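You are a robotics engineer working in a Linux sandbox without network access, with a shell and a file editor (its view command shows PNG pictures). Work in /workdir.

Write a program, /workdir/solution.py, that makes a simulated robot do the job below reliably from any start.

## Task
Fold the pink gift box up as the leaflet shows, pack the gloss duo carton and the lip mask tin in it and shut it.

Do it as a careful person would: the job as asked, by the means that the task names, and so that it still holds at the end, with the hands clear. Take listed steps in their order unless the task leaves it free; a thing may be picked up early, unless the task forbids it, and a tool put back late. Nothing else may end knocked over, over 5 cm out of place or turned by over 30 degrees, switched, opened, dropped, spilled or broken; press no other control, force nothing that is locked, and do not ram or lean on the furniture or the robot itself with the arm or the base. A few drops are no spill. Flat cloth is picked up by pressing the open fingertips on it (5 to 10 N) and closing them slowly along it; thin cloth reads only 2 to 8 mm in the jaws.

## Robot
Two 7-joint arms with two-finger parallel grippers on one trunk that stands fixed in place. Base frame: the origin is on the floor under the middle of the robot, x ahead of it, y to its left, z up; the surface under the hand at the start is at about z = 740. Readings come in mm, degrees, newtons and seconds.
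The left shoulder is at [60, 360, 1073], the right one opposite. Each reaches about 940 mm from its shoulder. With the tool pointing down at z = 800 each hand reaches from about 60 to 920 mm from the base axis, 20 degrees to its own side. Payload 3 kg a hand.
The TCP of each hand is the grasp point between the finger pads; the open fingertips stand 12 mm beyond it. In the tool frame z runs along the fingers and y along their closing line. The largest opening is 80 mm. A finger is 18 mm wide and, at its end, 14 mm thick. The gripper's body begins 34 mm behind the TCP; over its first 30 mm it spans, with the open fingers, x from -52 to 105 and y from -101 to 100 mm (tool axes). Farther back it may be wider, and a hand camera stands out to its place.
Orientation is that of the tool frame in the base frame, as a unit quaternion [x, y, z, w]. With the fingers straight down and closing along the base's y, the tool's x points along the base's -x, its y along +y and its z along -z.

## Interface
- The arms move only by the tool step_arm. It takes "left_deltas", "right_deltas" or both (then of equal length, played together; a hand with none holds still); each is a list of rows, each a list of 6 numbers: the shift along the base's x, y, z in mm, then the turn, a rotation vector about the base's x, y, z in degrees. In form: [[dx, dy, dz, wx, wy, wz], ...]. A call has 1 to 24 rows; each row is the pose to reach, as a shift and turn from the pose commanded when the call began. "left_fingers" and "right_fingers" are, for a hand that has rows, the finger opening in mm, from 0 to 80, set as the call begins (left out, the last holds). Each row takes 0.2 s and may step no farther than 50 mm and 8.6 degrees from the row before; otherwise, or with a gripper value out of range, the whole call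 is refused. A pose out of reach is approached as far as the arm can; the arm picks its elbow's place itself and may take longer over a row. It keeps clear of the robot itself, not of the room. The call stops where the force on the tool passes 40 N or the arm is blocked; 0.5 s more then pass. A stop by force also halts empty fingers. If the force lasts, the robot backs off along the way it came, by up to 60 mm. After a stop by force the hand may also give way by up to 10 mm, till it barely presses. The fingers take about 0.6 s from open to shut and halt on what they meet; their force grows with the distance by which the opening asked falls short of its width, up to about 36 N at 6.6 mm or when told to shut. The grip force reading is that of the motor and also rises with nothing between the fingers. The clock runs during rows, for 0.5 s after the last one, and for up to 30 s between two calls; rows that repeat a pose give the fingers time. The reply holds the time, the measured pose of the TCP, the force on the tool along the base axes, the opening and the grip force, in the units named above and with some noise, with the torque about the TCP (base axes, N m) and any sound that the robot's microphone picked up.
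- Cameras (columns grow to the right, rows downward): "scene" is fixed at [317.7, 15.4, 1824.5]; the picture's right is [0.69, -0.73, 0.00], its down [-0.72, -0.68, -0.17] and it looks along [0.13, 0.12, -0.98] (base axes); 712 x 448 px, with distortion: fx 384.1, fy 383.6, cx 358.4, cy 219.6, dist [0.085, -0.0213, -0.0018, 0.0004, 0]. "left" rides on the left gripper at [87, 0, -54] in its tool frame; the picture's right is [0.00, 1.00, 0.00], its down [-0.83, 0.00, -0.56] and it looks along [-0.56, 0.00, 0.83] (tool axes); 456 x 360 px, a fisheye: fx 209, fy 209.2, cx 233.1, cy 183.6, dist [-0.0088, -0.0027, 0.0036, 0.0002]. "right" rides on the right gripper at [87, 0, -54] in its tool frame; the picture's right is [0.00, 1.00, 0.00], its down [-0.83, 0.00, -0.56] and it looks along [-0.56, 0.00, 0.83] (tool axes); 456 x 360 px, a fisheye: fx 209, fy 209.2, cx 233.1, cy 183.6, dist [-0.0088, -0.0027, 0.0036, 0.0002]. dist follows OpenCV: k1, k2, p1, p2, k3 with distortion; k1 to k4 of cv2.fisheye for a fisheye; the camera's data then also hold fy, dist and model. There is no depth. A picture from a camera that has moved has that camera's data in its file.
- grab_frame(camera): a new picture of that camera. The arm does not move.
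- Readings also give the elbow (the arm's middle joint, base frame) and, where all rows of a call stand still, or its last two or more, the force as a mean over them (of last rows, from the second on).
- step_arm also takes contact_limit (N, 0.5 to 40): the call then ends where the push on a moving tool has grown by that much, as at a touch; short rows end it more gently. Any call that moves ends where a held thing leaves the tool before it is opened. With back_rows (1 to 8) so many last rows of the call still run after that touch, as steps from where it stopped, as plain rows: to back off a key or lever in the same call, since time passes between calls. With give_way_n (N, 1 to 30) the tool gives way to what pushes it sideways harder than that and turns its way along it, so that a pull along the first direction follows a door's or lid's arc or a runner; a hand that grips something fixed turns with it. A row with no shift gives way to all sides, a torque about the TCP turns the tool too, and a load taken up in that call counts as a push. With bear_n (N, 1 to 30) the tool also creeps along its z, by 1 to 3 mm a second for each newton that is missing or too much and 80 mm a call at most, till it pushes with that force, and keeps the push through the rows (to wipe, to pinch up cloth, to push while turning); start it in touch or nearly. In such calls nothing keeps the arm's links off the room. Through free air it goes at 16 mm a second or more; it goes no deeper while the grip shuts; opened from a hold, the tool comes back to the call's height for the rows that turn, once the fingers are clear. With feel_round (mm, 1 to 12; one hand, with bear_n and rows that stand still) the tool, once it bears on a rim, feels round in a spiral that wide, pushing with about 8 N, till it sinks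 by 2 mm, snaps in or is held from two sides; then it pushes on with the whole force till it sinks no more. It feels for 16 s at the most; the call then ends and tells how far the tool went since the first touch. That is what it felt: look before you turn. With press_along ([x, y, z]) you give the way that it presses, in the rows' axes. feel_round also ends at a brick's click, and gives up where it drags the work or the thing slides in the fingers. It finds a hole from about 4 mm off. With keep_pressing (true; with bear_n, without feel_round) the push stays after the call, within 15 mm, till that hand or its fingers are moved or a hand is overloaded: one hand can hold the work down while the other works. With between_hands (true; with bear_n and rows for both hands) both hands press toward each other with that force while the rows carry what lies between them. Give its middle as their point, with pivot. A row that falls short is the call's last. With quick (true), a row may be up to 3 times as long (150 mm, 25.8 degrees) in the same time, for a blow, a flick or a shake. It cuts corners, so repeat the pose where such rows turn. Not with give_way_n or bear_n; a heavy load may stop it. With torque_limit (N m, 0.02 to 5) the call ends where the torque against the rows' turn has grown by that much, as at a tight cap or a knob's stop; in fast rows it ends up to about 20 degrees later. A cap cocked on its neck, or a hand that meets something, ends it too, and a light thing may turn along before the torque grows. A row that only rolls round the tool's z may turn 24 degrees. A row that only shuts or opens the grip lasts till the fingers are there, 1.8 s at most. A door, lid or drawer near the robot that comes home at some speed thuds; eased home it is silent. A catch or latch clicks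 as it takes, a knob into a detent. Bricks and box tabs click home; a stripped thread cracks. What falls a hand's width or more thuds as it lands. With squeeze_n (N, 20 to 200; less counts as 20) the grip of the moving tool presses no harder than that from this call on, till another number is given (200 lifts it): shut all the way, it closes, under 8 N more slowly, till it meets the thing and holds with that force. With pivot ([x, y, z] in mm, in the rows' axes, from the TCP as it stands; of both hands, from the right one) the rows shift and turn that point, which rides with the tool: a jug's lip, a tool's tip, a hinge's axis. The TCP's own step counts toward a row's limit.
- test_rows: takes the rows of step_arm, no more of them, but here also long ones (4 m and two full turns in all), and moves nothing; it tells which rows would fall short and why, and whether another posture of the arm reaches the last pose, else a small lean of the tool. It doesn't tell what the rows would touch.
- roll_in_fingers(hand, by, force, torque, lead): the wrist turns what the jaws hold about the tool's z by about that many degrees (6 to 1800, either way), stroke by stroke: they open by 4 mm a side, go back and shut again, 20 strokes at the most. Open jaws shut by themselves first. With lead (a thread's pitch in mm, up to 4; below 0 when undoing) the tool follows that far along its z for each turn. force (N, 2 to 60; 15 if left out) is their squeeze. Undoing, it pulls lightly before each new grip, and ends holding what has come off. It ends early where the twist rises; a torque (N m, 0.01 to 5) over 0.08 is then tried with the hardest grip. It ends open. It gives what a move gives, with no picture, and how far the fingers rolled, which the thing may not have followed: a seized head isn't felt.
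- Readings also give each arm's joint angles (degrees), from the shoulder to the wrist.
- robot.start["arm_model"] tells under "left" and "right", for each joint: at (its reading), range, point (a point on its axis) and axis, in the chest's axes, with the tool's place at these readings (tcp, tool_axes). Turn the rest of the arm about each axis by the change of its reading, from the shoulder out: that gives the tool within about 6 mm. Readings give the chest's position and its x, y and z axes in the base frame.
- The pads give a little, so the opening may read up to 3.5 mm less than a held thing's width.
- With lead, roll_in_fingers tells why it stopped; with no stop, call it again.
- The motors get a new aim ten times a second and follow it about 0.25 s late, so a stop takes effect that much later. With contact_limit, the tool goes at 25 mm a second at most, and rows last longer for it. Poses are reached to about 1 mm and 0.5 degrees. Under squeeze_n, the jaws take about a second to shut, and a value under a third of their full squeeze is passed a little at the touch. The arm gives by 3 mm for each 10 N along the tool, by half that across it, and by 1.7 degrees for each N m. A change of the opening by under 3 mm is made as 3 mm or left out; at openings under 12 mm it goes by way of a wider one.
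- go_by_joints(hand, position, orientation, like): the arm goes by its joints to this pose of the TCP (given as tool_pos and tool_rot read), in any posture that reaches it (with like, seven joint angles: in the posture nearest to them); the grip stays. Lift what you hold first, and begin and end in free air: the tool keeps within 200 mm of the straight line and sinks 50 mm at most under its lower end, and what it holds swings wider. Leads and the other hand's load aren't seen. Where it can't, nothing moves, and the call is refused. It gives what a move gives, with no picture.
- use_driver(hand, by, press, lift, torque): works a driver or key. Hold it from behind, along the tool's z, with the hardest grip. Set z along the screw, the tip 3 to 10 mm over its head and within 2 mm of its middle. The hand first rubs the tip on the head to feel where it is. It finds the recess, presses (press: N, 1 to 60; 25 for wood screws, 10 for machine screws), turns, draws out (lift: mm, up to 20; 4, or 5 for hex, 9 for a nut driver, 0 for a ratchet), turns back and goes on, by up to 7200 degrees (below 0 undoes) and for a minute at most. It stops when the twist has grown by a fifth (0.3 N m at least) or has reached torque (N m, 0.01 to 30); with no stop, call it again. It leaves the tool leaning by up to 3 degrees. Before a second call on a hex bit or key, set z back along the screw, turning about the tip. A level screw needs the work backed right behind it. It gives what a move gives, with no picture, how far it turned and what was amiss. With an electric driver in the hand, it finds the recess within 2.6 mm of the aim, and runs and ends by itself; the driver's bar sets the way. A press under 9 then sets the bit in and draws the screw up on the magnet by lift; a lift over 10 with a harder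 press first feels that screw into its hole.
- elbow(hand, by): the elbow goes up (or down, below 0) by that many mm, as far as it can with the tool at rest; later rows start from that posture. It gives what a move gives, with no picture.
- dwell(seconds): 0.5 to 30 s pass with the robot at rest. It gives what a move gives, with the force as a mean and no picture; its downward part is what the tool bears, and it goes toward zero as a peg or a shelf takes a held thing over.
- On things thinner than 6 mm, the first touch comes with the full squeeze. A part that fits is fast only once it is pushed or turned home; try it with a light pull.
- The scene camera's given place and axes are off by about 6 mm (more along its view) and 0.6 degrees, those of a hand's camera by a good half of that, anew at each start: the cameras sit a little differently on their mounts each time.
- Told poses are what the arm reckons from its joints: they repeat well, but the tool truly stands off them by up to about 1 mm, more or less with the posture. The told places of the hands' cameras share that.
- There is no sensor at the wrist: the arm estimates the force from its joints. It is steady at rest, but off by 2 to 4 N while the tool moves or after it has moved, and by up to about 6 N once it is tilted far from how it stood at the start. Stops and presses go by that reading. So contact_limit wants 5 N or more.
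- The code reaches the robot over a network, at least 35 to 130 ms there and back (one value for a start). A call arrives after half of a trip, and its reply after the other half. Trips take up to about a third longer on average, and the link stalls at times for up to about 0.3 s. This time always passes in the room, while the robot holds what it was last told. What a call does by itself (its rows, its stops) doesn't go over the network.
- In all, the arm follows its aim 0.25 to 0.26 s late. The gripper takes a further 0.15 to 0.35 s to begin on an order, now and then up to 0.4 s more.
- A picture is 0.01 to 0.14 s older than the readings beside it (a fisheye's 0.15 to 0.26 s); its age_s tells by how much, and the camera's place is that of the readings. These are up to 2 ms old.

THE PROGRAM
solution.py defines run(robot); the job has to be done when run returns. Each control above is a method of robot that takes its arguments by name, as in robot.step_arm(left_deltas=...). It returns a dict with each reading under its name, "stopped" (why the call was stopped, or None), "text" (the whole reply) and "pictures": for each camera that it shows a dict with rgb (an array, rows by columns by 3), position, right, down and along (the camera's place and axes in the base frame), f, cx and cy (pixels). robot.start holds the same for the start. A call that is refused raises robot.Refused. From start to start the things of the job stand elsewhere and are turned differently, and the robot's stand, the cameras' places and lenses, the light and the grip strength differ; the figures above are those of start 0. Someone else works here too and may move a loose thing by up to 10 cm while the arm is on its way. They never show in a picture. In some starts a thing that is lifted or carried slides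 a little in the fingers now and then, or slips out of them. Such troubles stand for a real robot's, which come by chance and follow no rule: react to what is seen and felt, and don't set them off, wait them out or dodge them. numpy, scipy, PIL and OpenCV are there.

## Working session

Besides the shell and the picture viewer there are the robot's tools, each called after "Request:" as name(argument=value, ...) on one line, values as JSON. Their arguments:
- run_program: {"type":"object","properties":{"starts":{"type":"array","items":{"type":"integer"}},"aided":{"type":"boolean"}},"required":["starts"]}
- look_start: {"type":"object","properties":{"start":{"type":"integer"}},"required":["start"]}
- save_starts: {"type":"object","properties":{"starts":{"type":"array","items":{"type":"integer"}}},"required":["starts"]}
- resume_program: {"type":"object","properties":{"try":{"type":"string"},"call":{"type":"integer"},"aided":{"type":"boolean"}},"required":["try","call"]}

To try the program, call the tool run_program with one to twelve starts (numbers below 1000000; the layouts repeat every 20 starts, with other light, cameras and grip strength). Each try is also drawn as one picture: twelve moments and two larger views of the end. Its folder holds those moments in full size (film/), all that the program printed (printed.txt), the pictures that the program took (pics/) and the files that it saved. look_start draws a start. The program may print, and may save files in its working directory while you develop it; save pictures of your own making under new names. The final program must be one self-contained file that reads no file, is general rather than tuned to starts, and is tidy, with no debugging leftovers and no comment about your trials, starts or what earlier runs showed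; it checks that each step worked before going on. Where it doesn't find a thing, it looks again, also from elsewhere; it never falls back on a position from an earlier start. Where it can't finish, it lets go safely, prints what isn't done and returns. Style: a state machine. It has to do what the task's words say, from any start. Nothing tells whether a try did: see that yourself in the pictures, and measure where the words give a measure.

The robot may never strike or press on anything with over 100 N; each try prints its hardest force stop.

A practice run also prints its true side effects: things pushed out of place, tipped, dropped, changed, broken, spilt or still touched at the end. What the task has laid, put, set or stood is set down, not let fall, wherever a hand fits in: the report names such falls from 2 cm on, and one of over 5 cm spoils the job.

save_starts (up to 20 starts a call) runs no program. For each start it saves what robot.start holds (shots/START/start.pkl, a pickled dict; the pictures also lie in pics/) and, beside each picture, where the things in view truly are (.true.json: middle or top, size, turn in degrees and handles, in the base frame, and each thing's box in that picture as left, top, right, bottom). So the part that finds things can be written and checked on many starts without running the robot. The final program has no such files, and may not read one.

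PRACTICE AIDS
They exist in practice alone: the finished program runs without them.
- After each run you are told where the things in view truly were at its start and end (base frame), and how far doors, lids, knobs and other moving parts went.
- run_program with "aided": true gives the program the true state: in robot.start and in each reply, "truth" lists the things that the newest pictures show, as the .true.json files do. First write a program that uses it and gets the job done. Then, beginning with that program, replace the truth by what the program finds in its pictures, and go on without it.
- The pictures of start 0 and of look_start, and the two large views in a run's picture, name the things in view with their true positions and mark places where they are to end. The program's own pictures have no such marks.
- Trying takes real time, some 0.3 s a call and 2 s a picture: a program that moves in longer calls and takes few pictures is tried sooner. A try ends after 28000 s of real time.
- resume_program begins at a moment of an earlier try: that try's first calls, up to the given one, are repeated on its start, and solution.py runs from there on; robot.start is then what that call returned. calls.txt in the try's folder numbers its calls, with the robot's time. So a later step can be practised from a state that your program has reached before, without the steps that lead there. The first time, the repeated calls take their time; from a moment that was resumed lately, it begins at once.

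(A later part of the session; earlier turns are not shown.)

Request:
run_program(starts=[301,303,305,307,308], aided=true)

```text
start 301: the program ran to its end; ended at 410 s after 241 calls; force stops 0; side effects: none; picture: runs/101_start301/film.png
truly, at the start (base frame, mm): pink gift box middle [539.0, 163.0, 741.0], turned -180.0 degrees; gloss duo carton middle [461.0, 461.0, 749.0], turned -98.0 degrees; pink gift box inside top [539.0, 161.0, 743.0], turned -180.0 degrees; lip mask tin middle [531.0, -240.0, 749.0], turned -123.0 degrees; pink gift box right lid wing middle [436.0, -44.0, 741.0], turned to 0.0 degrees (shut 90.0, open 0.0); pink gift box lid middle [541.0, -41.0, 741.0], turned to 0.0 degrees (shut 90.0, open 0.0); pink gift box lid flap middle [541.0, -135.0, 741.0], turned to 0.0 degrees (shut 90.0, open 0.0); pink gift box inner wall middle [538.0, 318.0, 741.0], turned to 0.0 degrees (shut 90.0, open 0.0); pink gift box wall top middle [539.0, 293.0, 741.0], turned to -0.0 degrees (shut 90.0, open 0.0); pink gift box front wall middle [539.0, 267.0, 741.0], turned to -0.0 degrees (shut 90.0, open 0.0); pink gift box right back ear middle [426.0, 58.0, 741.0], turned to 0.0 degrees (shut 90.0, open 0.0); pink gift box back wall middle [540.0, 58.0, 741.0], turned to -0.0 degrees (shut 90.0, open 0.0); pink gift box right front ear middle [425.0, 269.0, 741.0], turned to -0.0 degrees (shut 90.0, open 0.0); pink gift box left lid wing middle [645.0, -43.0, 741.0], turned to 0.0 degrees (shut 90.0, open 0.0); pink gift box left front ear middle [653.0, 270.0, 741.0], turned to -0.0 degrees (shut 90.0, open 0.0); pink gift box left back ear middle [654.0, 60.0, 741.0], turned to 0.0 degrees (shut 90.0, open 0.0)
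truly, at the end (base frame, mm): pink gift box middle [492.0, 169.0, 742.0], turned 180.0 degrees; gloss duo carton middle [461.0, 461.0, 749.0], turned -98.0 degrees; pink gift box inside top [492.0, 168.0, 743.0], turned 180.0 degrees; lip mask tin middle [506.0, -346.0, 749.0], turned -123.0 degrees; pink gift box lid flap middle [492.0, -129.0, 742.0], turned to 0.2 degrees (shut 90.0, open 0.0); pink gift box wall top middle [492.0, 248.0, 787.0], turned to 82.4 degrees (shut 90.0, open 0.0); pink gift box lid middle [492.0, -34.0, 741.0], turned to 0.0 degrees (shut 90.0, open 0.0); pink gift box front wall middle [492.0, 251.0, 764.0], turned to 89.4 degrees (shut 90.0, open 0.0); pink gift box left front ear middle [555.0, 248.0, 765.0], turned to 89.6 degrees (shut 90.0, open 0.0); pink gift box inner wall middle [492.0, 244.0, 765.0], turned to 96.6 degrees (shut 90.0, open 0.0); pink gift box left lid wing middle [596.0, -37.0, 742.0], turned to 0.3 degrees (shut 90.0, open 0.0); pink gift box right lid wing middle [388.0, -37.0, 742.0], turned to 0.2 degrees (shut 90.0, open 0.0); pink gift box back wall middle [492.0, 65.0, 742.0], turned to -0.0 degrees (shut 90.0, open 0.0); pink gift box left back ear middle [559.0, 89.0, 764.0], turned to 84.5 degrees (shut 90.0, open 0.0); pink gift box left side middle [584.0, 169.0, 764.0], turned to 88.8 degrees (shut 90.0, open 0.0); pink gift box right back ear middle [425.0, 89.0, 764.0], turned to 84.3 degrees (shut 90.0, open 0.0)
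truly, parts that move: pink gift box right lid wing turns from 90 (shut) to 0 (open) degrees: 0 at the start, 0 to 0.2 on the way, 0.2 at the end; pink gift box lid turns from 90 (shut) to 0 (open) degrees: 0 at the start, -0.1 to 0.7 on the way, 0 at the end; pink gift box lid flap turns from 90 (shut) to 0 (open) degrees: 0 at the start, 0 to 0.3 on the way, 0.2 at the end; pink gift box inner wall turns from 90 (shut) to 0 (open) degrees: 0 at the start, -3.9 to 107.7 on the way, 96.6 at the end; pink gift box wall top turns from 90 (shut) to 0 (open) degrees: -0 at the start, -0 to 135.8 on the way, 82.4 at the end; pink gift box front wall turns from 90 (shut) to 0 (open) degrees: -0 at the start, -0.1 to 90.7 on the way, 89.4 at the end; pink gift box right back ear turns from 90 (shut) to 0 (open) degrees: 0 at the start, -22.2 to 147 on the way, 84.3 at the end; pink gift box back wall turns from 90 (shut) to 0 (open) degrees: -0 at the start, -1.1 to 0.4 on the way, -0 at the end

start 303: the program ran to its end; ended at 388 s after 230 calls; force stops 0; side effects: none; picture: runs/101_start303/film.png
truly, at the start (base frame, mm): pink gift box middle [526.0, -78.0, 741.0], turned -18.0 degrees; gloss duo carton middle [588.0, 311.0, 749.0], turned 159.0 degrees; pink gift box inside top [527.0, -77.0, 743.0], turned -18.0 degrees; lip mask tin middle [579.0, -392.0, 749.0], turned -109.0 degrees; pink gift box lid flap middle [617.0, 205.0, 741.0], turned to 0.0 degrees (shut 90.0, open 0.0); pink gift box lid middle [588.0, 115.0, 741.0], turned to 0.0 degrees (shut 90.0, open 0.0); pink gift box left lid wing middle [490.0, 150.0, 741.0], turned to 0.0 degrees (shut 90.0, open 0.0); pink gift box inner wall middle [479.0, -226.0, 741.0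], turned to 0.0 degrees (shut 90.0, open 0.0); pink gift box wall top middle [487.0, -202.0, 741.0], turned to -0.0 degrees (shut 90.0, open 0.0); pink gift box right lid wing middle [688.0, 86.0, 741.0], turned to 0.0 degrees (shut 90.0, open 0.0); pink gift box front wall middle [494.0, -178.0, 741.0], turned to -0.0 degrees (shut 90.0, open 0.0); pink gift box right front ear middle [602.0, -215.0, 741.0], turned to -0.0 degrees (shut 90.0, open 0.0); pink gift box back wall middle [558.0, 21.0, 741.0], turned to -0.0 degrees (shut 90.0, open 0.0); pink gift box left back ear middle [449.0, 55.0, 741.0], turned to 0.0 degrees (shut 90.0, open 0.0); pink gift box left front ear middle [385.0, -145.0, 741.0], turned to -0.0 degrees (shut 90.0, open 0.0); pink gift box right back ear middle [666.0, -14.0, 741.0], turned to 0.0 degrees (shut 90.0, open 0.0)
truly, at the end (base frame, mm): pink gift box middle [520.0, -169.0, 742.0], turned 0.0 degrees; gloss duo carton middle [536.0, 344.0, 749.0], turned 180.0 degrees; pink gift box inside top [520.0, -167.0, 743.0], turned 0.0 degrees; lip mask tin middle [579.0, -392.0, 749.0], turned -109.0 degrees; pink gift box wall top middle [520.0, -248.0, 787.0], turned to 81.6 degrees (shut 90.0, open 0.0); pink gift box lid flap middle [519.0, 129.0, 742.0], turned to 0.2 degrees (shut 90.0, open 0.0); pink gift box lid middle [520.0, 34.0, 741.0], turned to 0.1 degrees (shut 90.0, open 0.0); pink gift box front wall middle [520.0, -251.0, 764.0], turned to 89.4 degrees (shut 90.0, open 0.0); pink gift box right front ear middle [584.0, -247.0, 765.0], turned to 89.6 degrees (shut 90.0, open 0.0); pink gift box inner wall middle [520.0, -244.0, 765.0], turned to 97.4 degrees (shut 90.0, open 0.0); pink gift box right lid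 wing middle [624.0, 37.0, 742.0], turned to 0.2 degrees (shut 90.0, open 0.0); pink gift box left lid wing middle [415.0, 37.0, 742.0], turned to 0.2 degrees (shut 90.0, open 0.0); pink gift box back wall middle [520.0, -65.0, 742.0], turned to -0.1 degrees (shut 90.0, open 0.0); pink gift box right back ear middle [586.0, -88.0, 765.0], turned to 84.3 degrees (shut 90.0, open 0.0); pink gift box right side middle [612.0, -169.0, 764.0], turned to 88.8 degrees (shut 90.0, open 0.0); pink gift box left back ear middle [453.0, -89.0, 765.0], turned to 84.6 degrees (shut 90.0, open 0.0)
truly, parts that move: pink gift box lid flap turns from 90 (shut) to 0 (open) degrees: 0 at the start, 0 to 0.2 on the way, 0.2 at the end; pink gift box lid turns from 90 (shut) to 0 (open) degrees: 0 at the start, -0.3 to 0.9 on the way, 0.1 at the end; pink gift box left lid wing turns from 90 (shut) to 0 (open) degrees: 0 at the start, 0 to 0.3 on the way, 0.2 at the end; pink gift box inner wall turns from 90 (shut) to 0 (open) degrees: 0 at the start, -3.5 to 107.8 on the way, 97.4 at the end; pink gift box wall top turns from 90 (shut) to 0 (open) degrees: -0 at the start, -0 to 136.1 on the way, 81.6 at the end; pink gift box right lid wing turns from 90 (shut) to 0 (open) degrees: 0 at the start, 0 to 0.2 on the way, 0.2 at the end; pink gift box front wall turns from 90 (shut) to 0 (open) degrees: -0 at the start, -0.1 to 90.6 on the way, 89.4 at the end; pink gift box right front ear turns from 90 (shut) to 0 (open) degrees: -0 at the start, -16.9 to 147.8 on the way, 89.6 at the end

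start 305: the program ran to its end; ended at 434 s after 254 calls; force stops 0; side effects: none; picture: runs/101_start305/film.png
truly, at the start (base frame, mm): pink gift box middle [474.0, 166.0, 741.0], turned 179.0 degrees; gloss duo carton middle [440.0, 441.0, 749.0], turned -19.0 degrees; pink gift box inside top [474.0, 164.0, 743.0], turned 179.0 degrees; lip mask tin middle [425.0, -233.0, 749.0], turned -98.0 degrees; pink gift box left lid wing middle [573.0, -43.0, 741.0], turned to 0.0 degrees (shut 90.0, open 0.0); pink gift box lid flap middle [467.0, -132.0, 741.0], turned to 0.0 degrees (shut 90.0, open 0.0); pink gift box lid middle [469.0, -37.0, 741.0], turned to 0.0 degrees (shut 90.0, open 0.0); pink gift box left back ear middle [585.0, 60.0, 741.0], turned to 0.0 degrees (shut 90.0, open 0.0); pink gift box back wall middle [471.0, 62.0, 741.0], turned to -0.0 degrees (shut 90.0, open 0.0); pink gift box inner wall middle [477.0, 321.0, 741.0], turned to 0.0 degrees (shut 90.0, open 0.0); pink gift box wall top middle [476.0, 296.0, 741.0], turned to -0.0 degrees (shut 90.0, open 0.0); pink gift box front wall middle [476.0, 270.0, 741.0], turned to -0.0 degrees (shut 90.0, open 0.0); pink gift box left front ear middle [590.0, 270.0, 741.0], turned to -0.0 degrees (shut 90.0, open 0.0); pink gift box right lid wing middle [365.0, -38.0, 741.0], turned to 0.0 degrees (shut 90.0, open 0.0); pink gift box left side middle [588.0, 163.0, 741.0], turned to 0.0 degrees (shut 90.0, open 0.0); pink gift box right front ear middle [362.0, 275.0, 741.0], turned to -0.0 degrees (shut 90.0, open 0.0)
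truly, at the end (base frame, mm): pink gift box middle [496.0, 170.0, 742.0], turned 180.0 degrees; gloss duo carton middle [440.0, 441.0, 749.0], turned -19.0 degrees; pink gift box inside top [496.0, 168.0, 743.0], turned 180.0 degrees; lip mask tin middle [511.0, -345.0, 749.0], turned -98.0 degrees; pink gift box wall top middle [496.0, 249.0, 787.0], turned to 81.0 degrees (shut 90.0, open 0.0); pink gift box lid flap middle [496.0, -128.0, 742.0], turned to 0.1 degrees (shut 90.0, open 0.0); pink gift box lid middle [496.0, -33.0, 741.0], turned to 0.0 degrees (shut 90.0, open 0.0); pink gift box front wall middle [496.0, 252.0, 764.0], turned to 89.4 degrees (shut 90.0, open 0.0); pink gift box left front ear middle [559.0, 249.0, 765.0], turned to 89.6 degrees (shut 90.0, open 0.0); pink gift box inner wall middle [496.0, 245.0, 765.0], turned to 98.0 degrees (shut 90.0, open 0.0); pink gift box left lid wing middle [600.0, -36.0, 742.0], turned to 0.2 degrees (shut 90.0, open 0.0); pink gift box right lid wing middle [392.0, -36.0, 742.0], turned to 0.2 degrees (shut 90.0, open 0.0); pink gift box back wall middle [496.0, 66.0, 742.0], turned to -0.0 degrees (shut 90.0, open 0.0); pink gift box left back ear middle [563.0, 90.0, 765.0], turned to 85.5 degrees (shut 90.0, open 0.0); pink gift box left side middle [588.0, 170.0, 764.0], turned to 88.7 degrees (shut 90.0, open 0.0); pink gift box right back ear middle [429.0, 90.0, 764.0], turned to 84.5 degrees (shut 90.0, open 0.0)
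truly, parts that move: pink gift box left lid wing turns from 90 (shut) to 0 (open) degrees: 0 at the start, 0 to 0.2 on the way, 0.2 at the end; pink gift box lid flap turns from 90 (shut) to 0 (open) degrees: 0 at the start, 0 to 0.2 on the way, 0.1 at the end; pink gift box lid turns from 90 (shut) to 0 (open) degrees: 0 at the start, -0.1 to 0.9 on the way, 0 at the end; pink gift box left back ear turns from 90 (shut) to 0 (open) degrees: 0 at the start, -18.2 to 147.5 on the way, 85.5 at the end; pink gift box back wall turns from 90 (shut) to 0 (open) degrees: -0 at the start, -1.1 to 0.4 on the way, -0 at the end; pink gift box inner wall turns from 90 (shut) to 0 (open) degrees: 0 at the start, -2.8 to 109 on the way, 98 at the end; pink gift box wall top turns from 90 (shut) to 0 (open) degrees: -0 at the start, -0 to 134.4 on the way, 81 at the end; pink gift box front wall turns from 90 (shut) to 0 (open) degrees: -0 at the start, -0.1 to 90.7 on the way, 89.4 at the end

start 307: the program ran to its end; ended at 398 s after 236 calls; force stops 0; side effects: none; picture: runs/101_start307/film.png
truly, at the start (base frame, mm): pink gift box middle [613.0, -3.0, 741.0], turned -13.0 degrees; gloss duo carton middle [491.0, 360.0, 749.0], turned -19.0 degrees; pink gift box inside top [613.0, -1.0, 743.0], turned -13.0 degrees; lip mask tin middle [583.0, -324.0, 749.0], turned -105.0 degrees; pink gift box inner wall middle [578.0, -155.0, 741.0], turned to 0.0 degrees (shut 90.0, open 0.0); pink gift box wall top middle [583.0, -130.0, 741.0], turned to -0.0 degrees (shut 90.0, open 0.0); pink gift box right front ear middle [700.0, -133.0, 741.0], turned to -0.0 degrees (shut 90.0, open 0.0); pink gift box front wall middle [589.0, -105.0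, 741.0], turned to -0.0 degrees (shut 90.0, open 0.0); pink gift box left back ear middle [525.0, 124.0, 741.0], turned to 0.0 degrees (shut 90.0, open 0.0); pink gift box left lid wing middle [558.0, 221.0, 741.0], turned to 0.0 degrees (shut 90.0, open 0.0); pink gift box left front ear middle [478.0, -81.0, 741.0], turned to -0.0 degrees (shut 90.0, open 0.0); pink gift box right side middle [724.0, -29.0, 741.0], turned to 0.0 degrees (shut 90.0, open 0.0); pink gift box left side middle [501.0, 23.0, 741.0], turned to 0.0 degrees (shut 90.0, open 0.0); pink gift box back wall middle [636.0, 99.0, 741.0], turned to -0.0 degrees (shut 90.0, open 0.0); pink gift box lid middle [658.0, 195.0, 741.0], turned to 0.0 degrees (shut 90.0, open 0.0); pink gift box lid flap middle [680.0, 287.0, 741.0], turned to 0.0 degrees (shut 90.0, open 0.0)
truly, at the end (base frame, mm): pink gift box middle [519.0, -170.0, 742.0], turned 0.0 degrees; gloss duo carton middle [491.0, 360.0, 749.0], turned -19.0 degrees; pink gift box inside top [519.0, -168.0, 743.0], turned 0.0 degrees; lip mask tin middle [535.0, -406.0, 749.0], turned -105.0 degrees; pink gift box wall top middle [520.0, -248.0, 787.0], turned to 81.0 degrees (shut 90.0, open 0.0); pink gift box lid flap middle [518.0, 128.0, 742.0], turned to 0.2 degrees (shut 90.0, open 0.0); pink gift box lid middle [519.0, 33.0, 741.0], turned to 0.0 degrees (shut 90.0, open 0.0); pink gift box front wall middle [520.0, -252.0, 764.0], turned to 89.4 degrees (shut 90.0, open 0.0); pink gift box right front ear middle [583.0, -248.0, 765.0], turned to 89.6 degrees (shut 90.0, open 0.0); pink gift box inner wall middle [520.0, -245.0, 765.0], turned to 98.0 degrees (shut 90.0, open 0.0); pink gift box right lid wing middle [623.0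, 37.0, 742.0], turned to 0.3 degrees (shut 90.0, open 0.0); pink gift box left lid wing middle [414.0, 36.0, 742.0], turned to 0.2 degrees (shut 90.0, open 0.0); pink gift box back wall middle [519.0, -66.0, 742.0], turned to -0.0 degrees (shut 90.0, open 0.0); pink gift box right back ear middle [586.0, -89.0, 764.0], turned to 85.3 degrees (shut 90.0, open 0.0); pink gift box right side middle [611.0, -170.0, 764.0], turned to 88.7 degrees (shut 90.0, open 0.0); pink gift box left back ear middle [452.0, -90.0, 764.0], turned to 85.0 degrees (shut 90.0, open 0.0)
truly, parts that move: pink gift box inner wall turns from 90 (shut) to 0 (open) degrees: 0 at the start, -4.3 to 108.2 on the way, 98 at the end; pink gift box wall top turns from 90 (shut) to 0 (open) degrees: -0 at the start, -0 to 137.6 on the way, 81 at the end; pink gift box right front ear turns from 90 (shut) to 0 (open) degrees: -0 at the start, -15.4 to 147.9 on the way, 89.6 at the end; pink gift box front wall turns from 90 (shut) to 0 (open) degrees: -0 at the start, -0.1 to 90.5 on the way, 89.4 at the end; pink gift box left back ear turns from 90 (shut) to 0 (open) degrees: 0 at the start, -22.1 to 147.5 on the way, 85 at the end; pink gift box left lid wing turns from 90 (shut) to 0 (open) degrees: 0 at the start, 0 to 0.2 on the way, 0.2 at the end; pink gift box left front ear turns from 90 (shut) to 0 (open) degrees: -0 at the start, -21.7 to 147.3 on the way, 89.6 at the end; pink gift box right side turns from 90 (shut) to 0 (open) degrees: 0 at the start, 0 to 143.4 on the way, 88.7 at the end

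start 308: the program ran to its end; ended at 406 s after 244 calls; force stops 0; side effects: none; picture: runs/101_start308/film.png
truly, at the start (base frame, mm): pink gift box middle [497.0, -68.0, 741.0], turned 146.0 degrees; gloss duo carton middle [466.0, 305.0, 749.0], turned -9.0 degrees; pink gift box inside top [496.0, -70.0, 743.0], turned 146.0 degrees; lip mask tin middle [434.0, -423.0, 749.0], turned -82.0 degrees; pink gift box left lid wing middle [467.0, -297.0, 741.0], turned to 0.0 degrees (shut 90.0, open 0.0); pink gift box left back ear middle [533.0, -218.0, 741.0], turned to 0.0 degrees (shut 90.0, open 0.0); pink gift box inner wall middle [584.0, 60.0, 741.0], turned to 0.0 degrees (shut 90.0, open 0.0); pink gift box right front ear middle [462.0, 84.0, 741.0], turned to -0.0 degrees (shut 90.0, open 0.0); pink gift box wall top middle [570.0, 39.0, 741.0], turned to -0.0 degrees (shut 90.0, open 0.0); pink gift box front wall middle [555.0, 18.0, 741.0], turned to -0.0 degrees (shut 90.0, open 0.0); pink gift box lid middle [382.0, -237.0, 741.0], turned to 0.0 degrees (shut 90.0, open 0.0); pink gift box back wall middle [438.0, -155.0, 741.0], turned to -0.0 degrees (shut 90.0, open 0.0); pink gift box left side middle [591.0, -132.0, 741.0], turned to 0.0 degrees (shut 90.0, open 0.0); pink gift box lid flap middle [329.0, -315.0, 741.0], turned to 0.0 degrees (shut 90.0, open 0.0); pink gift box right side middle [402.0, -4.0, 741.0], turned to 0.0 degrees (shut 90.0, open 0.0); pink gift box left front ear middle [651.0, -44.0, 741.0], turned to -0.0 degrees (shut 90.0, open 0.0)
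truly, at the end (base frame, mm): pink gift box middle [468.0, 169.0, 741.0], turned 180.0 degrees; gloss duo carton middle [484.0, 403.0, 749.0], turned 0.0 degrees; pink gift box inside top [468.0, 167.0, 743.0], turned 180.0 degrees; lip mask tin middle [434.0, -423.0, 749.0], turned -82.0 degrees; pink gift box wall top middle [468.0, 247.0, 787.0], turned to 81.9 degrees (shut 90.0, open 0.0); pink gift box lid flap middle [468.0, -129.0, 742.0], turned to 0.1 degrees (shut 90.0, open 0.0); pink gift box lid middle [468.0, -35.0, 742.0], turned to -0.0 degrees (shut 90.0, open 0.0); pink gift box front wall middle [468.0, 251.0, 764.0], turned to 89.4 degrees (shut 90.0, open 0.0); pink gift box left front ear middle [532.0, 247.0, 765.0], turned to 89.6 degrees (shut 90.0, open 0.0); pink gift box inner wall middle [468.0, 243.0, 765.0], turned to 97.1 degrees (shut 90.0, open 0.0); pink gift box left lid wing middle [572.0, -38.0, 742.0], turned to 0.2 degrees (shut 90.0, open 0.0); pink gift box right lid wing middle [364.0, -37.0, 742.0], turned to 0.2 degrees (shut 90.0, open 0.0); pink gift box back wall middle [468.0, 64.0, 742.0], turned to 0.0 degrees (shut 90.0, open 0.0); pink gift box left back ear middle [535.0, 88.0, 764.0], turned to 85.3 degrees (shut 90.0, open 0.0); pink gift box left side middle [560.0, 169.0, 764.0], turned to 88.8 degrees (shut 90.0, open 0.0); pink gift box right back ear middle [401.0, 88.0, 764.0], turned to 84.9 degrees (shut 90.0, open 0.0)
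truly, parts that move: pink gift box left lid wing turns from 90 (shut) to 0 (open) degrees: 0 at the start, 0 to 0.2 on the way, 0.2 at the end; pink gift box left back ear turns from 90 (shut) to 0 (open) degrees: 0 at the start, -17 to 148.2 on the way, 85.3 at the end; pink gift box inner wall turns from 90 (shut) to 0 (open) degrees: 0 at the start, -2.5 to 106.5 on the way, 97.1 at the end; pink gift box right front ear turns from 90 (shut) to 0 (open) degrees: -0 at the start, -21.2 to 149.4 on the way, 89.6 at the end; pink gift box wall top turns from 90 (shut) to 0 (open) degrees: -0 at the start, -0 to 135.7 on the way, 81.9 at the end; pink gift box front wall turns from 90 (shut) to 0 (open) degrees: -0 at the start, -0.1 to 90.6 on the way, 89.4 at the end; pink gift box lid turns from 90 (shut) to 0 (open) degrees: 0 at the start, -0.3 to 1.3 on the way, -0 at the end; pink gift box back wall turns from 90 (shut) to 0 (open) degrees: -0 at the start, -1.2 to 0.5 on the way, 0 at the end
```

```bash
cd /workdir; sed -n '/lock_front/,/move_box/p' runs/101_start301/log.txt | cut -c1-110 | head -34; echo; for s in 303 305 307; do sed -n '/move_box/,/start_sides/p' runs/101_start$s/log.txt | cut -c1-110 | head -22| grep -v "w80"; done
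```

```text
[204] t=340 lock_front (505,28,91)
     205 F (31,187,152) (-1,1,-4) w80 g0 L (0,-116,84) (0,-1,0) w60 g0
     208 L (1,-115,14) (0,-2,0) w60 g0
     209 L (1,-116,9) (-3,-2,12) w60 g0
     210 L (1,-116,9) (-5,-2,21) w60 g0
     211 L (1,-116,9) (-6,-2,24) w60 g0
     214 F (0,150,47) (-1,1,-3) w50 g0
     215 F (0,64,48) (0,4,-1) w50 g1
     216 F (0,68,47) (0,3,-2) w42 g1
     217 F (0,63,23) (0,2,5) w42 g1
     218 F (0,70,22) (-1,-5,0) w43 g3
     219 F (0,71,22) (-1,-3,1) w26 g3
   # 220 ['stopped in row 4 (left hand): the held thing left the toolasured o']
     220 F (0,71,18) (0,1,-1) w26 g3 L (1,-116,9) (0,-1,3) w60 g0
     221 F (1,72,10) (1,-3,5) w26 g2 L (1,-116,9) (-3,-2,25) w60 g0
     222 F (0,74,10) (-1,2,6) w21 g34
     223 F (1,77,11) (-1,7,9) w13 g41
     224 F (1,80,10) (1,5,7) w9 g41
   # 225 ['heard: click, click']
     225 F (1,81,10) (2,7,6) w11 g41
     226 F (1,80,9) (0,3,5) w9 g41
     227 F (0,80,9) (0,-1,-1) w40 g0
     228 F (30,185,152) (-1,1,-3) w80 g0 L (31,-255,151) (0,0,0) w80 g0
  230 err[ 0.3 -0.  -0.3] moved 1 F=90/89 T=93/81 I=97/98 sn=90/89 sf=90/89 3s
[230] t=389 move_box (505,28,91)

[35] t=50 move_box (527,-78,252)
     36 F (-3,52,75) (1,0,0) w0 g32 L (2,-174,79) (-1,-1,0) w0 g21
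     39 F (-3,52,12) (1,-1,0) w0 g32 L (3,-174,14) (1,2,0) w0 g20
     40 F (-3,52,6) (1,0,1) w0 g32 L (3,-173,9) (1,2,2) w0 g21
     41 F (0,1,6) (-1,3,11) w0 g32 L (-94,-203,8) (6,2,7) w0 g21
     42 F (0,-2,6) (-1,4,8) w0 g32 L (-101,-204,9) (5,2,9) w0 g20
  45 err[ 0.5  0.3 -0. ] moved 6 
[45] t=64 start_sides (519,-31,271)
[219] t=366 move_box (531,-30,270)
     220 F (0,79,100) (1,0,0) w40 g0
     223 F (-1,78,28) (0,-1,1) w40 g0
     224 F (-1,78,28) (0,-1,1) w9 g41
     225 F (-1,79,30) (1,0,-2) w9 g41
     226 F (-1,78,29) (0,0,-1) w9 g41
     227 F (-1,78,29) (0,0,0) w40 g0
[230] t=388 start_wings (520,-169,-90)
[37] t=52 move_box (474,164,89)
     38 F (0,51,75) (0,1,1) w0 g16 L (0,-173,79) (2,-2,1) w0 g16
     41 F (0,51,12) (0,1,0) w0 g15 L (0,-173,14) (2,-1,3) w0 g16
     42 F (0,51,6) (0,0,2) w0 g15 L (1,-173,9) (1,-3,2) w0 g16
     43 F (15,-36,6) (1,2,4) w0 g16 L (21,-260,9) (-1,0,8) w0 g17
     44 F (27,-96,6) (-1,6,10) w0 g15 L (37,-319,9) (-1,1,10) w0 g16
  47 err[ 0.1 -1.8 -0.1] moved 16  2s
     48 F (0,50,73) (1,1,0) w0 g11 L (0,-173,77) (2,-2,2) w0 g18
     51 F (0,51,12) (0,1,-1) w0 g12 L (0,-173,14) (0,-2,3) w0 g18
     52 F (0,51,6) (0,0,0) w0 g12 L (0,-173,9) (1,0,2) w0 g18
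     53 F (-12,34,6) (1,5,10) w0 g12 L (-1,-190,9) (1,3,6) w0 g18
  56 err[-0.1 -1.2  0.3] moved 6 
[56] t=79 start_sides (500,33,89)
[243] t=414 move_box (511,30,91)
     244 F (0,77,101) (0,1,0) w40 g0
     247 F (-1,78,28) (1,0,0) w40 g0
     248 F (0,78,28) (1,0,0) w9 g23
     249 F (0,79,29) (1,-1,1) w9 g23
     250 F (0,78,29) (0,1,0) w9 g23
     251 F (0,78,29) (0,1,-1) w40 g0
[37] t=54 move_box (613,-3,257)
     38 F (-2,52,76) (1,0,-1) w0 g32 L (2,-173,79) (1,1,0) w0 g32
     41 F (-3,52,12) (0,0,-1) w0 g32 L (2,-173,14) (1,1,0) w0 g32
     42 F (-3,52,7) (-1,1,0) w0 g32 L (2,-173,9) (0,1,2) w0 g31
     43 F (-63,89,6) (2,2,11) w0 g32 L (-119,-129,9) (4,-2,9) w0 g32
     44 F (-85,102,6) (4,0,6) w0 g32 L (-160,-110,9) (3,-1,7) w0 g32
  47 err[ 0.4 -1.   0.1] moved 17 
     48 F (-2,52,73) (-1,3,0) w0 g32 L (-1,-173,77) (2,1,1) w0 g30
     51 F (0,52,12) (-1,3,0) w0 g32 L (1,-173,14) (1,1,0) w0 g30
     52 F (0,52,6) (-1,2,2) w0 g32 L (2,-173,9) (0,1,4) w0 g30
     53 F (1,54,6) (-4,-1,7) w0 g32 L (-13,-170,9) (4,-1,8) w0 g31
[56] t=79 start_sides (520,-29,269)
[225] t=378 move_box (530,-26,268)
     226 F (1,78,100) (0,-1,0) w40 g0
     229 F (1,78,28) (-1,1,0) w40 g0
     230 F (0,78,28) (0,1,0) w9 g41
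     231 F (0,80,28) (-2,0,-2) w9 g41
     232 F (0,78,28) (0,0,-2) w9 g41
     233 F (0,78,28) (0,0,-2) w40 g0
```

```bash
cd /workdir; f(){ awk -v a=$2 -v b=$3 '$1>=a&&$1<=b{printf "%s%s:%.1f ",$1,substr($4,1,1),$2-p} {p=$2}' runs/$1/calls.txt; echo; }; for r in 100_start301 101_start301; do f $r 203 262; done; echo; for r in 100_start308 101_start308; do f $r 203 256; done; echo; for r in 100_start303 101_start303 100_start305 101_start305; do f $r 35 62; done
```

```text
203s:2.6 204g:0.1 205g:0.1 206s:1.2 207s:1.6 208s:1.2 209s:1.0 210g:0.1 211g:0.2 212s:3.9 213s:4.6 214s:1.4 215s:4.3 216s:1.4 217s:2.0 218s:1.5 219s:2.4 220s:0.9 221s:3.3 222s:2.3 223s:1.8 224s:2.2 225s:1.8 226s:4.2 227g:0.1 228g:0.2 229s:2.9 230g:0.1 231g:0.2 232s:1.2 233s:1.7 234s:1.0 235s:1.0 236g:0.1 237g:0.1 238s:4.0 239s:4.6 240s:1.4 241s:4.2 242s:1.5 243s:2.0 244s:2.4 245s:2.8 246s:1.8 247s:1.9 248s:2.0 249s:2.0 250s:3.2 251s:4.4 252g:0.1 253g:0.2 254s:5.1 255g:0.1 256g:0.1 257s:1.8 258s:2.2 259s:2.8 260s:0.8 261s:2.5 262s:4.2 
203g:0.1 204g:0.2 205s:2.7 206g:0.1 207g:0.1 208s:1.4 209s:1.6 210s:1.3 211s:1.0 212g:0.1 213g:0.1 214s:4.1 215s:4.6 216s:1.5 217s:4.2 218s:1.5 219s:2.2 220s:1.6 221s:1.8 222s:2.8 223s:1.8 224s:2.5 225s:2.1 226s:2.0 227s:2.6 228s:4.6 229g:0.1 230g:0.2 231s:6.5 232g:0.1 233g:0.1 234s:1.8 235s:2.3 236s:2.8 237s:0.8 238s:2.2 239s:4.2 240g:0.2 241g:0.1 

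203d:2.5 204s:2.6 205s:1.7 206s:3.9 207g:0.1 208g:0.1 209s:2.4 210g:0.1 211g:0.0 212s:1.2 213s:1.5 214s:1.0 215s:0.9 216g:0.1 217g:0.0 218s:4.0 219s:4.5 220s:1.4 221s:4.3 222s:1.3 223s:2.2 224s:3.0 225s:0.7 226s:1.8 227s:2.0 228s:1.9 229s:4.1 230g:0.1 231g:0.1 232s:2.8 233g:0.1 234g:0.0 235s:1.2 236s:1.5 237s:1.2 238s:0.9 239g:0.1 240g:0.1 241s:3.9 242s:4.6 243s:1.3 244s:4.2 245s:1.4 246s:2.1 247s:2.4 248s:2.7 249s:2.2 250s:4.3 251g:0.1 252g:0.1 253s:4.9 254g:0.1 255g:0.1 256s:1.7 
203s:3.0 204s:1.5 205s:4.0 206g:0.1 207g:0.1 208s:2.6 209g:0.1 210g:0.0 211s:1.2 212s:1.6 213s:1.1 214s:1.0 215g:0.0 216g:0.1 217s:3.9 218s:4.6 219s:1.4 220s:4.1 221s:1.4 222s:2.2 223s:2.9 224s:0.8 225s:2.6 226s:1.7 227s:1.8 228s:1.9 229s:2.0 230s:2.6 231s:4.5 232g:0.1 233g:0.1 234s:5.1 235g:0.0 236g:0.1 237s:1.9 238s:2.2 239s:2.9 240s:0.7 241s:2.2 242s:4.2 243g:0.0 244g:0.1 

35g:0.2 36g:0.1 37s:1.5 38s:1.7 39s:3.6 40s:2.2 41s:2.1 42s:2.6 43g:0.1 44g:0.0 45s:2.4 46g:0.1 47g:0.0 48s:1.3 49s:1.4 50s:0.9 51s:1.0 52g:0.0 53g:0.1 54s:2.3 55s:1.0 56s:4.1 57s:1.8 58d:4.6 59s:2.5 60s:1.0 61s:1.8 62s:1.1 
35g:0.1 36s:2.1 37g:0.1 38g:0.0 39s:1.8 40s:1.1 41s:5.4 42s:0.8 43s:2.3 44g:0.1 45g:0.0 46s:2.6 47g:0.1 48g:0.1 49s:1.5 50s:1.7 51s:3.6 52s:2.3 53s:2.1 54s:2.6 55g:0.1 56g:0.0 57s:2.5 58g:0.1 59g:0.1 60s:1.1 61s:1.4 62s:0.9 
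35s:3.9 36g:0.1 37g:0.0 38s:1.9 39g:0.1 40g:0.1 41s:1.7 42s:1.1 43s:5.2 44s:1.7 45s:2.4 46g:0.0 47g:0.1 48s:3.6 49g:0.1 50g:0.0 51s:1.7 52s:1.2 53s:5.0 54s:2.3 55g:0.1 56g:0.0 57s:2.6 58g:0.0 59g:0.1 60s:1.3 61s:1.7 62s:3.7 
35s:3.9 36g:0.1 37g:0.1 38s:1.9 39g:0.0 40g:0.1 41s:1.7 42s:1.2 43s:5.4 44s:3.3 45s:2.4 46g:0.0 47g:0.1 48s:3.4 49g:0.1 50g:0.0 51s:1.7 52s:1.2 53s:2.4 54s:2.3 55g:0.1 56g:0.0 57s:2.6 58g:0.1 59g:0.0 60s:1.4 61s:1.7 62s:3.6 
```

```bash
cd /workdir; f(){ awk -v a=$2 -v b=$3 '$1>=a&&$1<=b{printf "%s%s:%.1f ",$1,substr($4,1,1),$2-p} {p=$2}' runs/$1/calls.txt; echo; }; f 100_start303 15 37; f 101_start303 15 46; f 100_start307 150 200; cat > solution.py <<'E'
def run(robot):
    s=robot.start
    print(s['stopped'],[(h,s[h+'_tool_pos'],s[h+'_force'],s[h+'_joint angles']) for h in ('left','right')])
E
```

```text
15g:0.1 16s:8.5 17g:0.1 18s:3.9 19g:0.1 20s:4.3 21g:0.1 22g:0.0 23s:2.2 24g:0.0 25g:0.1 26s:1.7 27s:1.2 28s:5.3 29s:1.0 30s:1.5 31s:2.4 32g:0.1 33g:0.0 34s:3.7 35g:0.2 36g:0.1 37s:1.5 
15g:0.1 16s:8.7 17g:0.0 18s:1.8 19g:0.1 20s:1.1 21s:2.8 22s:3.1 23g:0.1 24s:1.1 25s:1.4 26s:1.6 27s:2.0 28s:1.2 29s:1.9 30g:0.1 31s:3.9 32g:0.1 33s:4.3 34g:0.1 35g:0.1 36s:2.1 37g:0.1 38g:0.0 39s:1.8 40s:1.1 41s:5.4 42s:0.8 43s:2.3 44g:0.1 45g:0.0 46s:2.6 
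150s:2.2 151s:1.4 152s:2.4 153g:0.1 154g:0.0 155s:2.9 156g:0.1 157g:0.1 158s:1.1 159s:1.6 160s:1.2 161s:1.0 162s:1.0 163g:0.0 164g:0.1 165s:3.9 166s:2.0 167s:2.4 168s:1.4 169s:4.6 170s:2.3 171s:3.8 172g:0.1 173g:0.1 174s:2.6 175s:1.6 176g:0.1 177g:0.1 178s:2.9 179g:0.1 180g:0.1 181s:1.8 182s:1.2 183s:2.1 184s:3.4 185g:0.1 186g:0.1 187s:2.0 188g:0.1 189g:0.1 190s:1.1 191s:1.6 192s:1.2 193s:1.0 194g:0.1 195g:0.1 196s:3.3 197s:1.3 198s:1.8 199s:4.0 200g:0.0 
```

Request:
resume_program(try="100_start305", call=43)

```text
start 305: the program ran to its end; ended at 61 s after 0 calls; force stops 1, the hardest at 40 N; side effects: gift box is still touched; gift box lid is still touched; picture: runs/102_start305/film.png
truly, at the start (base frame, mm): pink gift box middle [474.0, 166.0, 741.0], turned 179.0 degrees; gloss duo carton middle [440.0, 441.0, 749.0], turned -19.0 degrees; pink gift box inside top [474.0, 164.0, 743.0], turned 179.0 degrees; lip mask tin middle [425.0, -233.0, 749.0], turned -98.0 degrees; pink gift box left lid wing middle [573.0, -43.0, 741.0], turned to 0.0 degrees (shut 90.0, open 0.0); pink gift box lid flap middle [467.0, -132.0, 741.0], turned to 0.0 degrees (shut 90.0, open 0.0); pink gift box lid middle [469.0, -37.0, 741.0], turned to 0.0 degrees (shut 90.0, open 0.0); pink gift box left back ear middle [585.0, 60.0, 741.0], turned to 0.0 degrees (shut 90.0, open 0.0); pink gift box back wall middle [471.0, 62.0, 741.0], turned to -0.0 degrees (shut 90.0, open 0.0); pink gift box inner wall middle [477.0, 321.0, 741.0], turned to 0.0 degrees (shut 90.0, open 0.0); pink gift box wall top middle [476.0, 296.0, 741.0], turned to -0.0 degrees (shut 90.0, open 0.0); pink gift box front wall middle [476.0, 270.0, 741.0], turned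 to -0.0 degrees (shut 90.0, open 0.0); pink gift box left front ear middle [590.0, 270.0, 741.0], turned to -0.0 degrees (shut 90.0, open 0.0); pink gift box right lid wing middle [365.0, -38.0, 741.0], turned to 0.0 degrees (shut 90.0, open 0.0); pink gift box left side middle [588.0, 163.0, 741.0], turned to 0.0 degrees (shut 90.0, open 0.0); pink gift box right front ear middle [362.0, 275.0, 741.0], turned to -0.0 degrees (shut 90.0, open 0.0)
truly, at the end (base frame, mm): pink gift box middle [491.0, 104.0, 741.0], turned 178.0 degrees; gloss duo carton middle [440.0, 441.0, 749.0], turned -19.0 degrees; pink gift box inside top [491.0, 102.0, 743.0], turned 178.0 degrees; lip mask tin middle [510.0, -345.0, 749.0], turned -99.0 degrees; pink gift box lid middle [485.0, -99.0, 741.0], turned to -0.0 degrees (shut 90.0, open 0.0); pink gift box front wall middle [494.0, 208.0, 742.0], turned to 0.0 degrees (shut 90.0, open 0.0); pink gift box wall top middle [495.0, 234.0, 742.0], turned to -0.0 degrees (shut 90.0, open 0.0); pink gift box back wall middle [488.0, 0.0, 741.0], turned to 0.0 degrees (shut 90.0, open 0.0); pink gift box lid flap middle [482.0, -194.0, 742.0], turned to 0.2 degrees (shut 90.0, open 0.0); pink gift box left lid wing middle [589.0, -105.0, 742.0], turned to 0.1 degrees (shut 90.0, open 0.0); pink gift box right lid wing middle [381.0, -99.0, 742.0], turned to 0.2 degrees (shut 90.0, open 0.0); pink gift box right side middle [377.0, 107.0, 742.0], turned to 0.1 degrees (shut 90.0, open 0.0); pink gift box inner wall middle [495.0, 259.0, 742.0], turned to -0.0 degrees (shut 90.0, open 0.0); pink gift box left side middle [605.0, 101.0, 742.0], turned to 0.1 degrees (shut 90.0, open 0.0); pink gift box right front ear middle [380.0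, 214.0, 742.0], turned to 0.0 degrees (shut 90.0, open 0.0); pink gift box left front ear middle [608.0, 207.0, 742.0], turned to 0.0 degrees (shut 90.0, open 0.0)
truly, parts that move: pink gift box left lid wing turns from 90 (shut) to 0 (open) degrees: 0 at the start, 0 to 0.1 on the way, 0.1 at the end; pink gift box lid flap turns from 90 (shut) to 0 (open) degrees: 0 at the start, 0 to 0.2 on the way, 0.2 at the end; pink gift box lid turns from 90 (shut) to 0 (open) degrees: 0 at the start, 0 to 0 on the way, -0 at the end; pink gift box left back ear turns from 90 (shut) to 0 (open) degrees: 0 at the start, 0 to 0 on the way, 0 at the end; pink gift box back wall turns from 90 (shut) to 0 (open) degrees: -0 at the start, -0 to -0 on the way, 0 at the end; pink gift box inner wall turns from 90 (shut) to 0 (open) degrees: 0 at the start, 0 to 0 on the way, -0 at the end; pink gift box wall top turns from 90 (shut) to 0 (open) degrees: -0 at the start, -0 to -0 on the way, -0 at the end; pink gift box front wall turns from 90 (shut) to 0 (open) degrees: -0 at the start, -0 to -0 on the way, 0 at the end
stopped in row 23 (left hand): the force on the tool passed its limit at 40 N (the readings are from after the stop); the commanded pose is now the measured one [('left', [486.3, 142.3, 757.4], [-0.6, 0.5, 0.5], [11.3, 28.5, 16.8, 137.5, 56.7, 11.8, 60.2]), ('right', [486.9, -92.9, 758.2], [0.4, -1.1, 1.4], [-1.4, 34.0, 28.3, 131.5, 83.8, 21.8, 30.0])]
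```

Request:
resume_program(try="100_start301", call=223)

```text
start 301: the program ran to its end; ended at 378 s after 0 calls; force stops 1, the hardest at 40 N; side effects: gift box front is still touched; gift box inner is still touched; gift box back is still touched; picture: runs/103_start301/film.png
truly, at the start (base frame, mm): pink gift box middle [539.0, 163.0, 741.0], turned -180.0 degrees; gloss duo carton middle [461.0, 461.0, 749.0], turned -98.0 degrees; pink gift box inside top [539.0, 161.0, 743.0], turned -180.0 degrees; lip mask tin middle [531.0, -240.0, 749.0], turned -123.0 degrees; pink gift box right lid wing middle [436.0, -44.0, 741.0], turned to 0.0 degrees (shut 90.0, open 0.0); pink gift box lid middle [541.0, -41.0, 741.0], turned to 0.0 degrees (shut 90.0, open 0.0); pink gift box lid flap middle [541.0, -135.0, 741.0], turned to 0.0 degrees (shut 90.0, open 0.0); pink gift box inner wall middle [538.0, 318.0, 741.0], turned to 0.0 degrees (shut 90.0, open 0.0); pink gift box wall top middle [539.0, 293.0, 741.0], turned to -0.0 degrees (shut 90.0, open 0.0); pink gift box front wall middle [539.0, 267.0, 741.0], turned to -0.0 degrees (shut 90.0, open 0.0); pink gift box right back ear middle [426.0, 58.0, 741.0], turned to 0.0 degrees (shut 90.0, open 0.0); pink gift box back wall middle [540.0, 58.0, 741.0], turned to -0.0 degrees (shut 90.0, open 0.0); pink gift box right front ear middle [425.0, 269.0, 741.0], turned to -0.0 degrees (shut 90.0, open 0.0); pink gift box left lid wing middle [645.0, -43.0, 741.0], turned to 0.0 degrees (shut 90.0, open 0.0); pink gift box left front ear middle [653.0, 270.0, 741.0], turned to -0.0 degrees (shut 90.0, open 0.0); pink gift box left back ear middle [654.0, 60.0, 741.0],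 turned to 0.0 degrees (shut 90.0, open 0.0)
truly, at the end (base frame, mm): pink gift box middle [508.0, 30.0, 742.0], turned -179.0 degrees; gloss duo carton middle [461.0, 461.0, 749.0], turned -98.0 degrees; pink gift box inside top [508.0, 28.0, 743.0], turned -179.0 degrees; lip mask tin middle [507.0, -346.0, 749.0], turned -123.0 degrees; pink gift box front wall middle [507.0, 112.0, 764.0], turned to 89.9 degrees (shut 90.0, open 0.0); pink gift box inner wall middle [507.0, 105.0, 767.0], turned to 108.9 degrees (shut 90.0, open 0.0); pink gift box wall top middle [507.0, 108.0, 788.0], turned to 71.3 degrees (shut 90.0, open 0.0); pink gift box back wall middle [509.0, -74.0, 741.0], turned to -0.0 degrees (shut 90.0, open 0.0); pink gift box left front ear middle [571.0, 109.0, 765.0], turned to 89.6 degrees (shut 90.0, open 0.0); pink gift box right front ear middle [444.0, 108.0, 765.0], turned to 89.6 degrees (shut 90.0, open 0.0); pink gift box lid middle [511.0, -173.0, 742.0], turned to 0.1 degrees (shut 90.0, open 0.0); pink gift box left back ear middle [576.0, -50.0, 765.0], turned to 84.4 degrees (shut 90.0, open 0.0); pink gift box right back ear middle [442.0, -51.0, 765.0], turned to 84.8 degrees (shut 90.0, open 0.0); pink gift box left side middle [600.0, 31.0, 764.0], turned to 88.4 degrees (shut 90.0, open 0.0); pink gift box right side middle [416.0, 29.0, 764.0], turned to 88.4 degrees (shut 90.0, open 0.0); pink gift box left lid wing middle [615.0, -175.0, 742.0], turned to 0.2 degrees (shut 90.0, open 0.0)
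truly, parts that move: pink gift box right lid wing turns from 90 (shut) to 0 (open) degrees: 0 at the start, 0 to 0.2 on the way, 0.2 at the end; pink gift box lid turns from 90 (shut) to 0 (open) degrees: 0 at the start, 0 to 0.9 on the way, 0.1 at the end; pink gift box lid flap turns from 90 (shut) to 0 (open) degrees: 0 at the start, 0 to 0.1 on the way, 0.1 at the end; pink gift box inner wall turns from 90 (shut) to 0 (open) degrees: 0 at the start, -4.2 to 108.9 on the way, 108.9 at the end; pink gift box wall top turns from 90 (shut) to 0 (open) degrees: -0 at the start, -0 to 135.3 on the way, 71.3 at the end; pink gift box front wall turns from 90 (shut) to 0 (open) degrees: -0 at the start, -0.1 to 90.6 on the way, 89.9 at the end; pink gift box right back ear turns from 90 (shut) to 0 (open) degrees: 0 at the start, -19.4 to 147.1 on the way, 84.8 at the end; pink gift box back wall turns from 90 (shut) to 0 (open) degrees: -0 at the start, -0.3 to 0.6 on the way, -0 at the end
stopped in row 6 (right hand): the force on the tool passed its limit at 40 N (the readings are from after the stop); the commanded pose is now the measured one [('left', [508.2, 109.9, 761.3], [0.2, 1.0, -0.4], [48.1, 31.0, -15.7, 131.5, 23.2, 20.1, 13.3]), ('right', [510.1, -96.3, 757.9], [-0.6, -1.2, 2.9], [5.2, 33.9, 19.3, 128.3, 83.2, 28.6, 31.1])]
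```

```bash
cd /workdir; for s in 303 305 307 308; do sed -n '/lock_front/,/move_box/p' runs/101_start$s/log.txt | cut -c1-100 | grep -A9 "w26" | grep -v "w80\|err\|move_box" | head -9; echo; done
```

```text
     207 F (-1,70,21) (0,-3,2) w26 g4
   # 208 ['stopped in row 4 (right hand): the held thing left the toolasured ']
     208 F (-1,71,18) (1,0,1) w26 g3 L (2,-116,9) (0,0,0) w60 g0
   # 209 ['stopped in row 7 (right hand): the held thing left the toolasured ']
     209 F (0,71,10) (0,-1,1) w26 g3
     210 F (0,71,9) (0,-2,4) w26 g3 L (2,-116,8) (-3,-3,22) w60 g0
     211 F (0,75,11) (-1,5,7) w19 g33
     212 F (0,77,11) (-1,7,9) w13 g37
     213 F (1,79,10) (-2,5,7) w9 g36

     218 F (0,71,10) (1,-1,4) w26 g2
     219 F (1,73,10) (0,2,4) w24 g22
     220 F (1,73,11) (-1,2,8) w22 g22
     221 F (1,74,12) (1,-5,6) w22 g23
     222 F (1,73,12) (1,2,6) w21 g20
     223 F (1,74,13) (-1,-4,9) w22 g21
     224 F (1,74,12) (0,3,9) w21 g20
     225 F (1,74,14) (0,-3,10) w21 g20
     226 F (1,74,12) (1,4,9) w20 g23

     217 F (1,69,21) (0,-5,1) w26 g2 L (1,-116,9) (-3,1,24) w60 g0
     218 F (1,70,9) (0,-5,3) w27 g3
     219 F (1,77,11) (-3,10,9) w9 g40 L (2,-117,9) (-2,-1,24) w60 g1
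   # 220 ['heard: click, click']
     220 F (1,78,10) (-4,2,6) w10 g41
     221 F (1,77,9) (-2,1,8) w9 g41
     222 F (2,77,10) (-1,0,0) w40 g0

     222 F (0,70,21) (1,-4,2) w26 g3
   # 223 ['stopped in row 10 (left hand): the held thing left the toolasured ']
     223 F (1,70,10) (1,0,0) w26 g2 L (0,-115,9) (2,0,1) w60 g0
     224 F (1,70,9) (2,-4,4) w26 g2 L (0,-115,9) (-5,-2,25) w60 g0
     225 F (1,73,10) (1,2,6) w21 g36
     226 F (1,76,10) (-1,7,9) w12 g36
     227 F (1,79,10) (0,3,5) w9 g36
   # 228 ['heard: click, click']
     228 F (1,80,9) (-3,7,8) w11 g36
```

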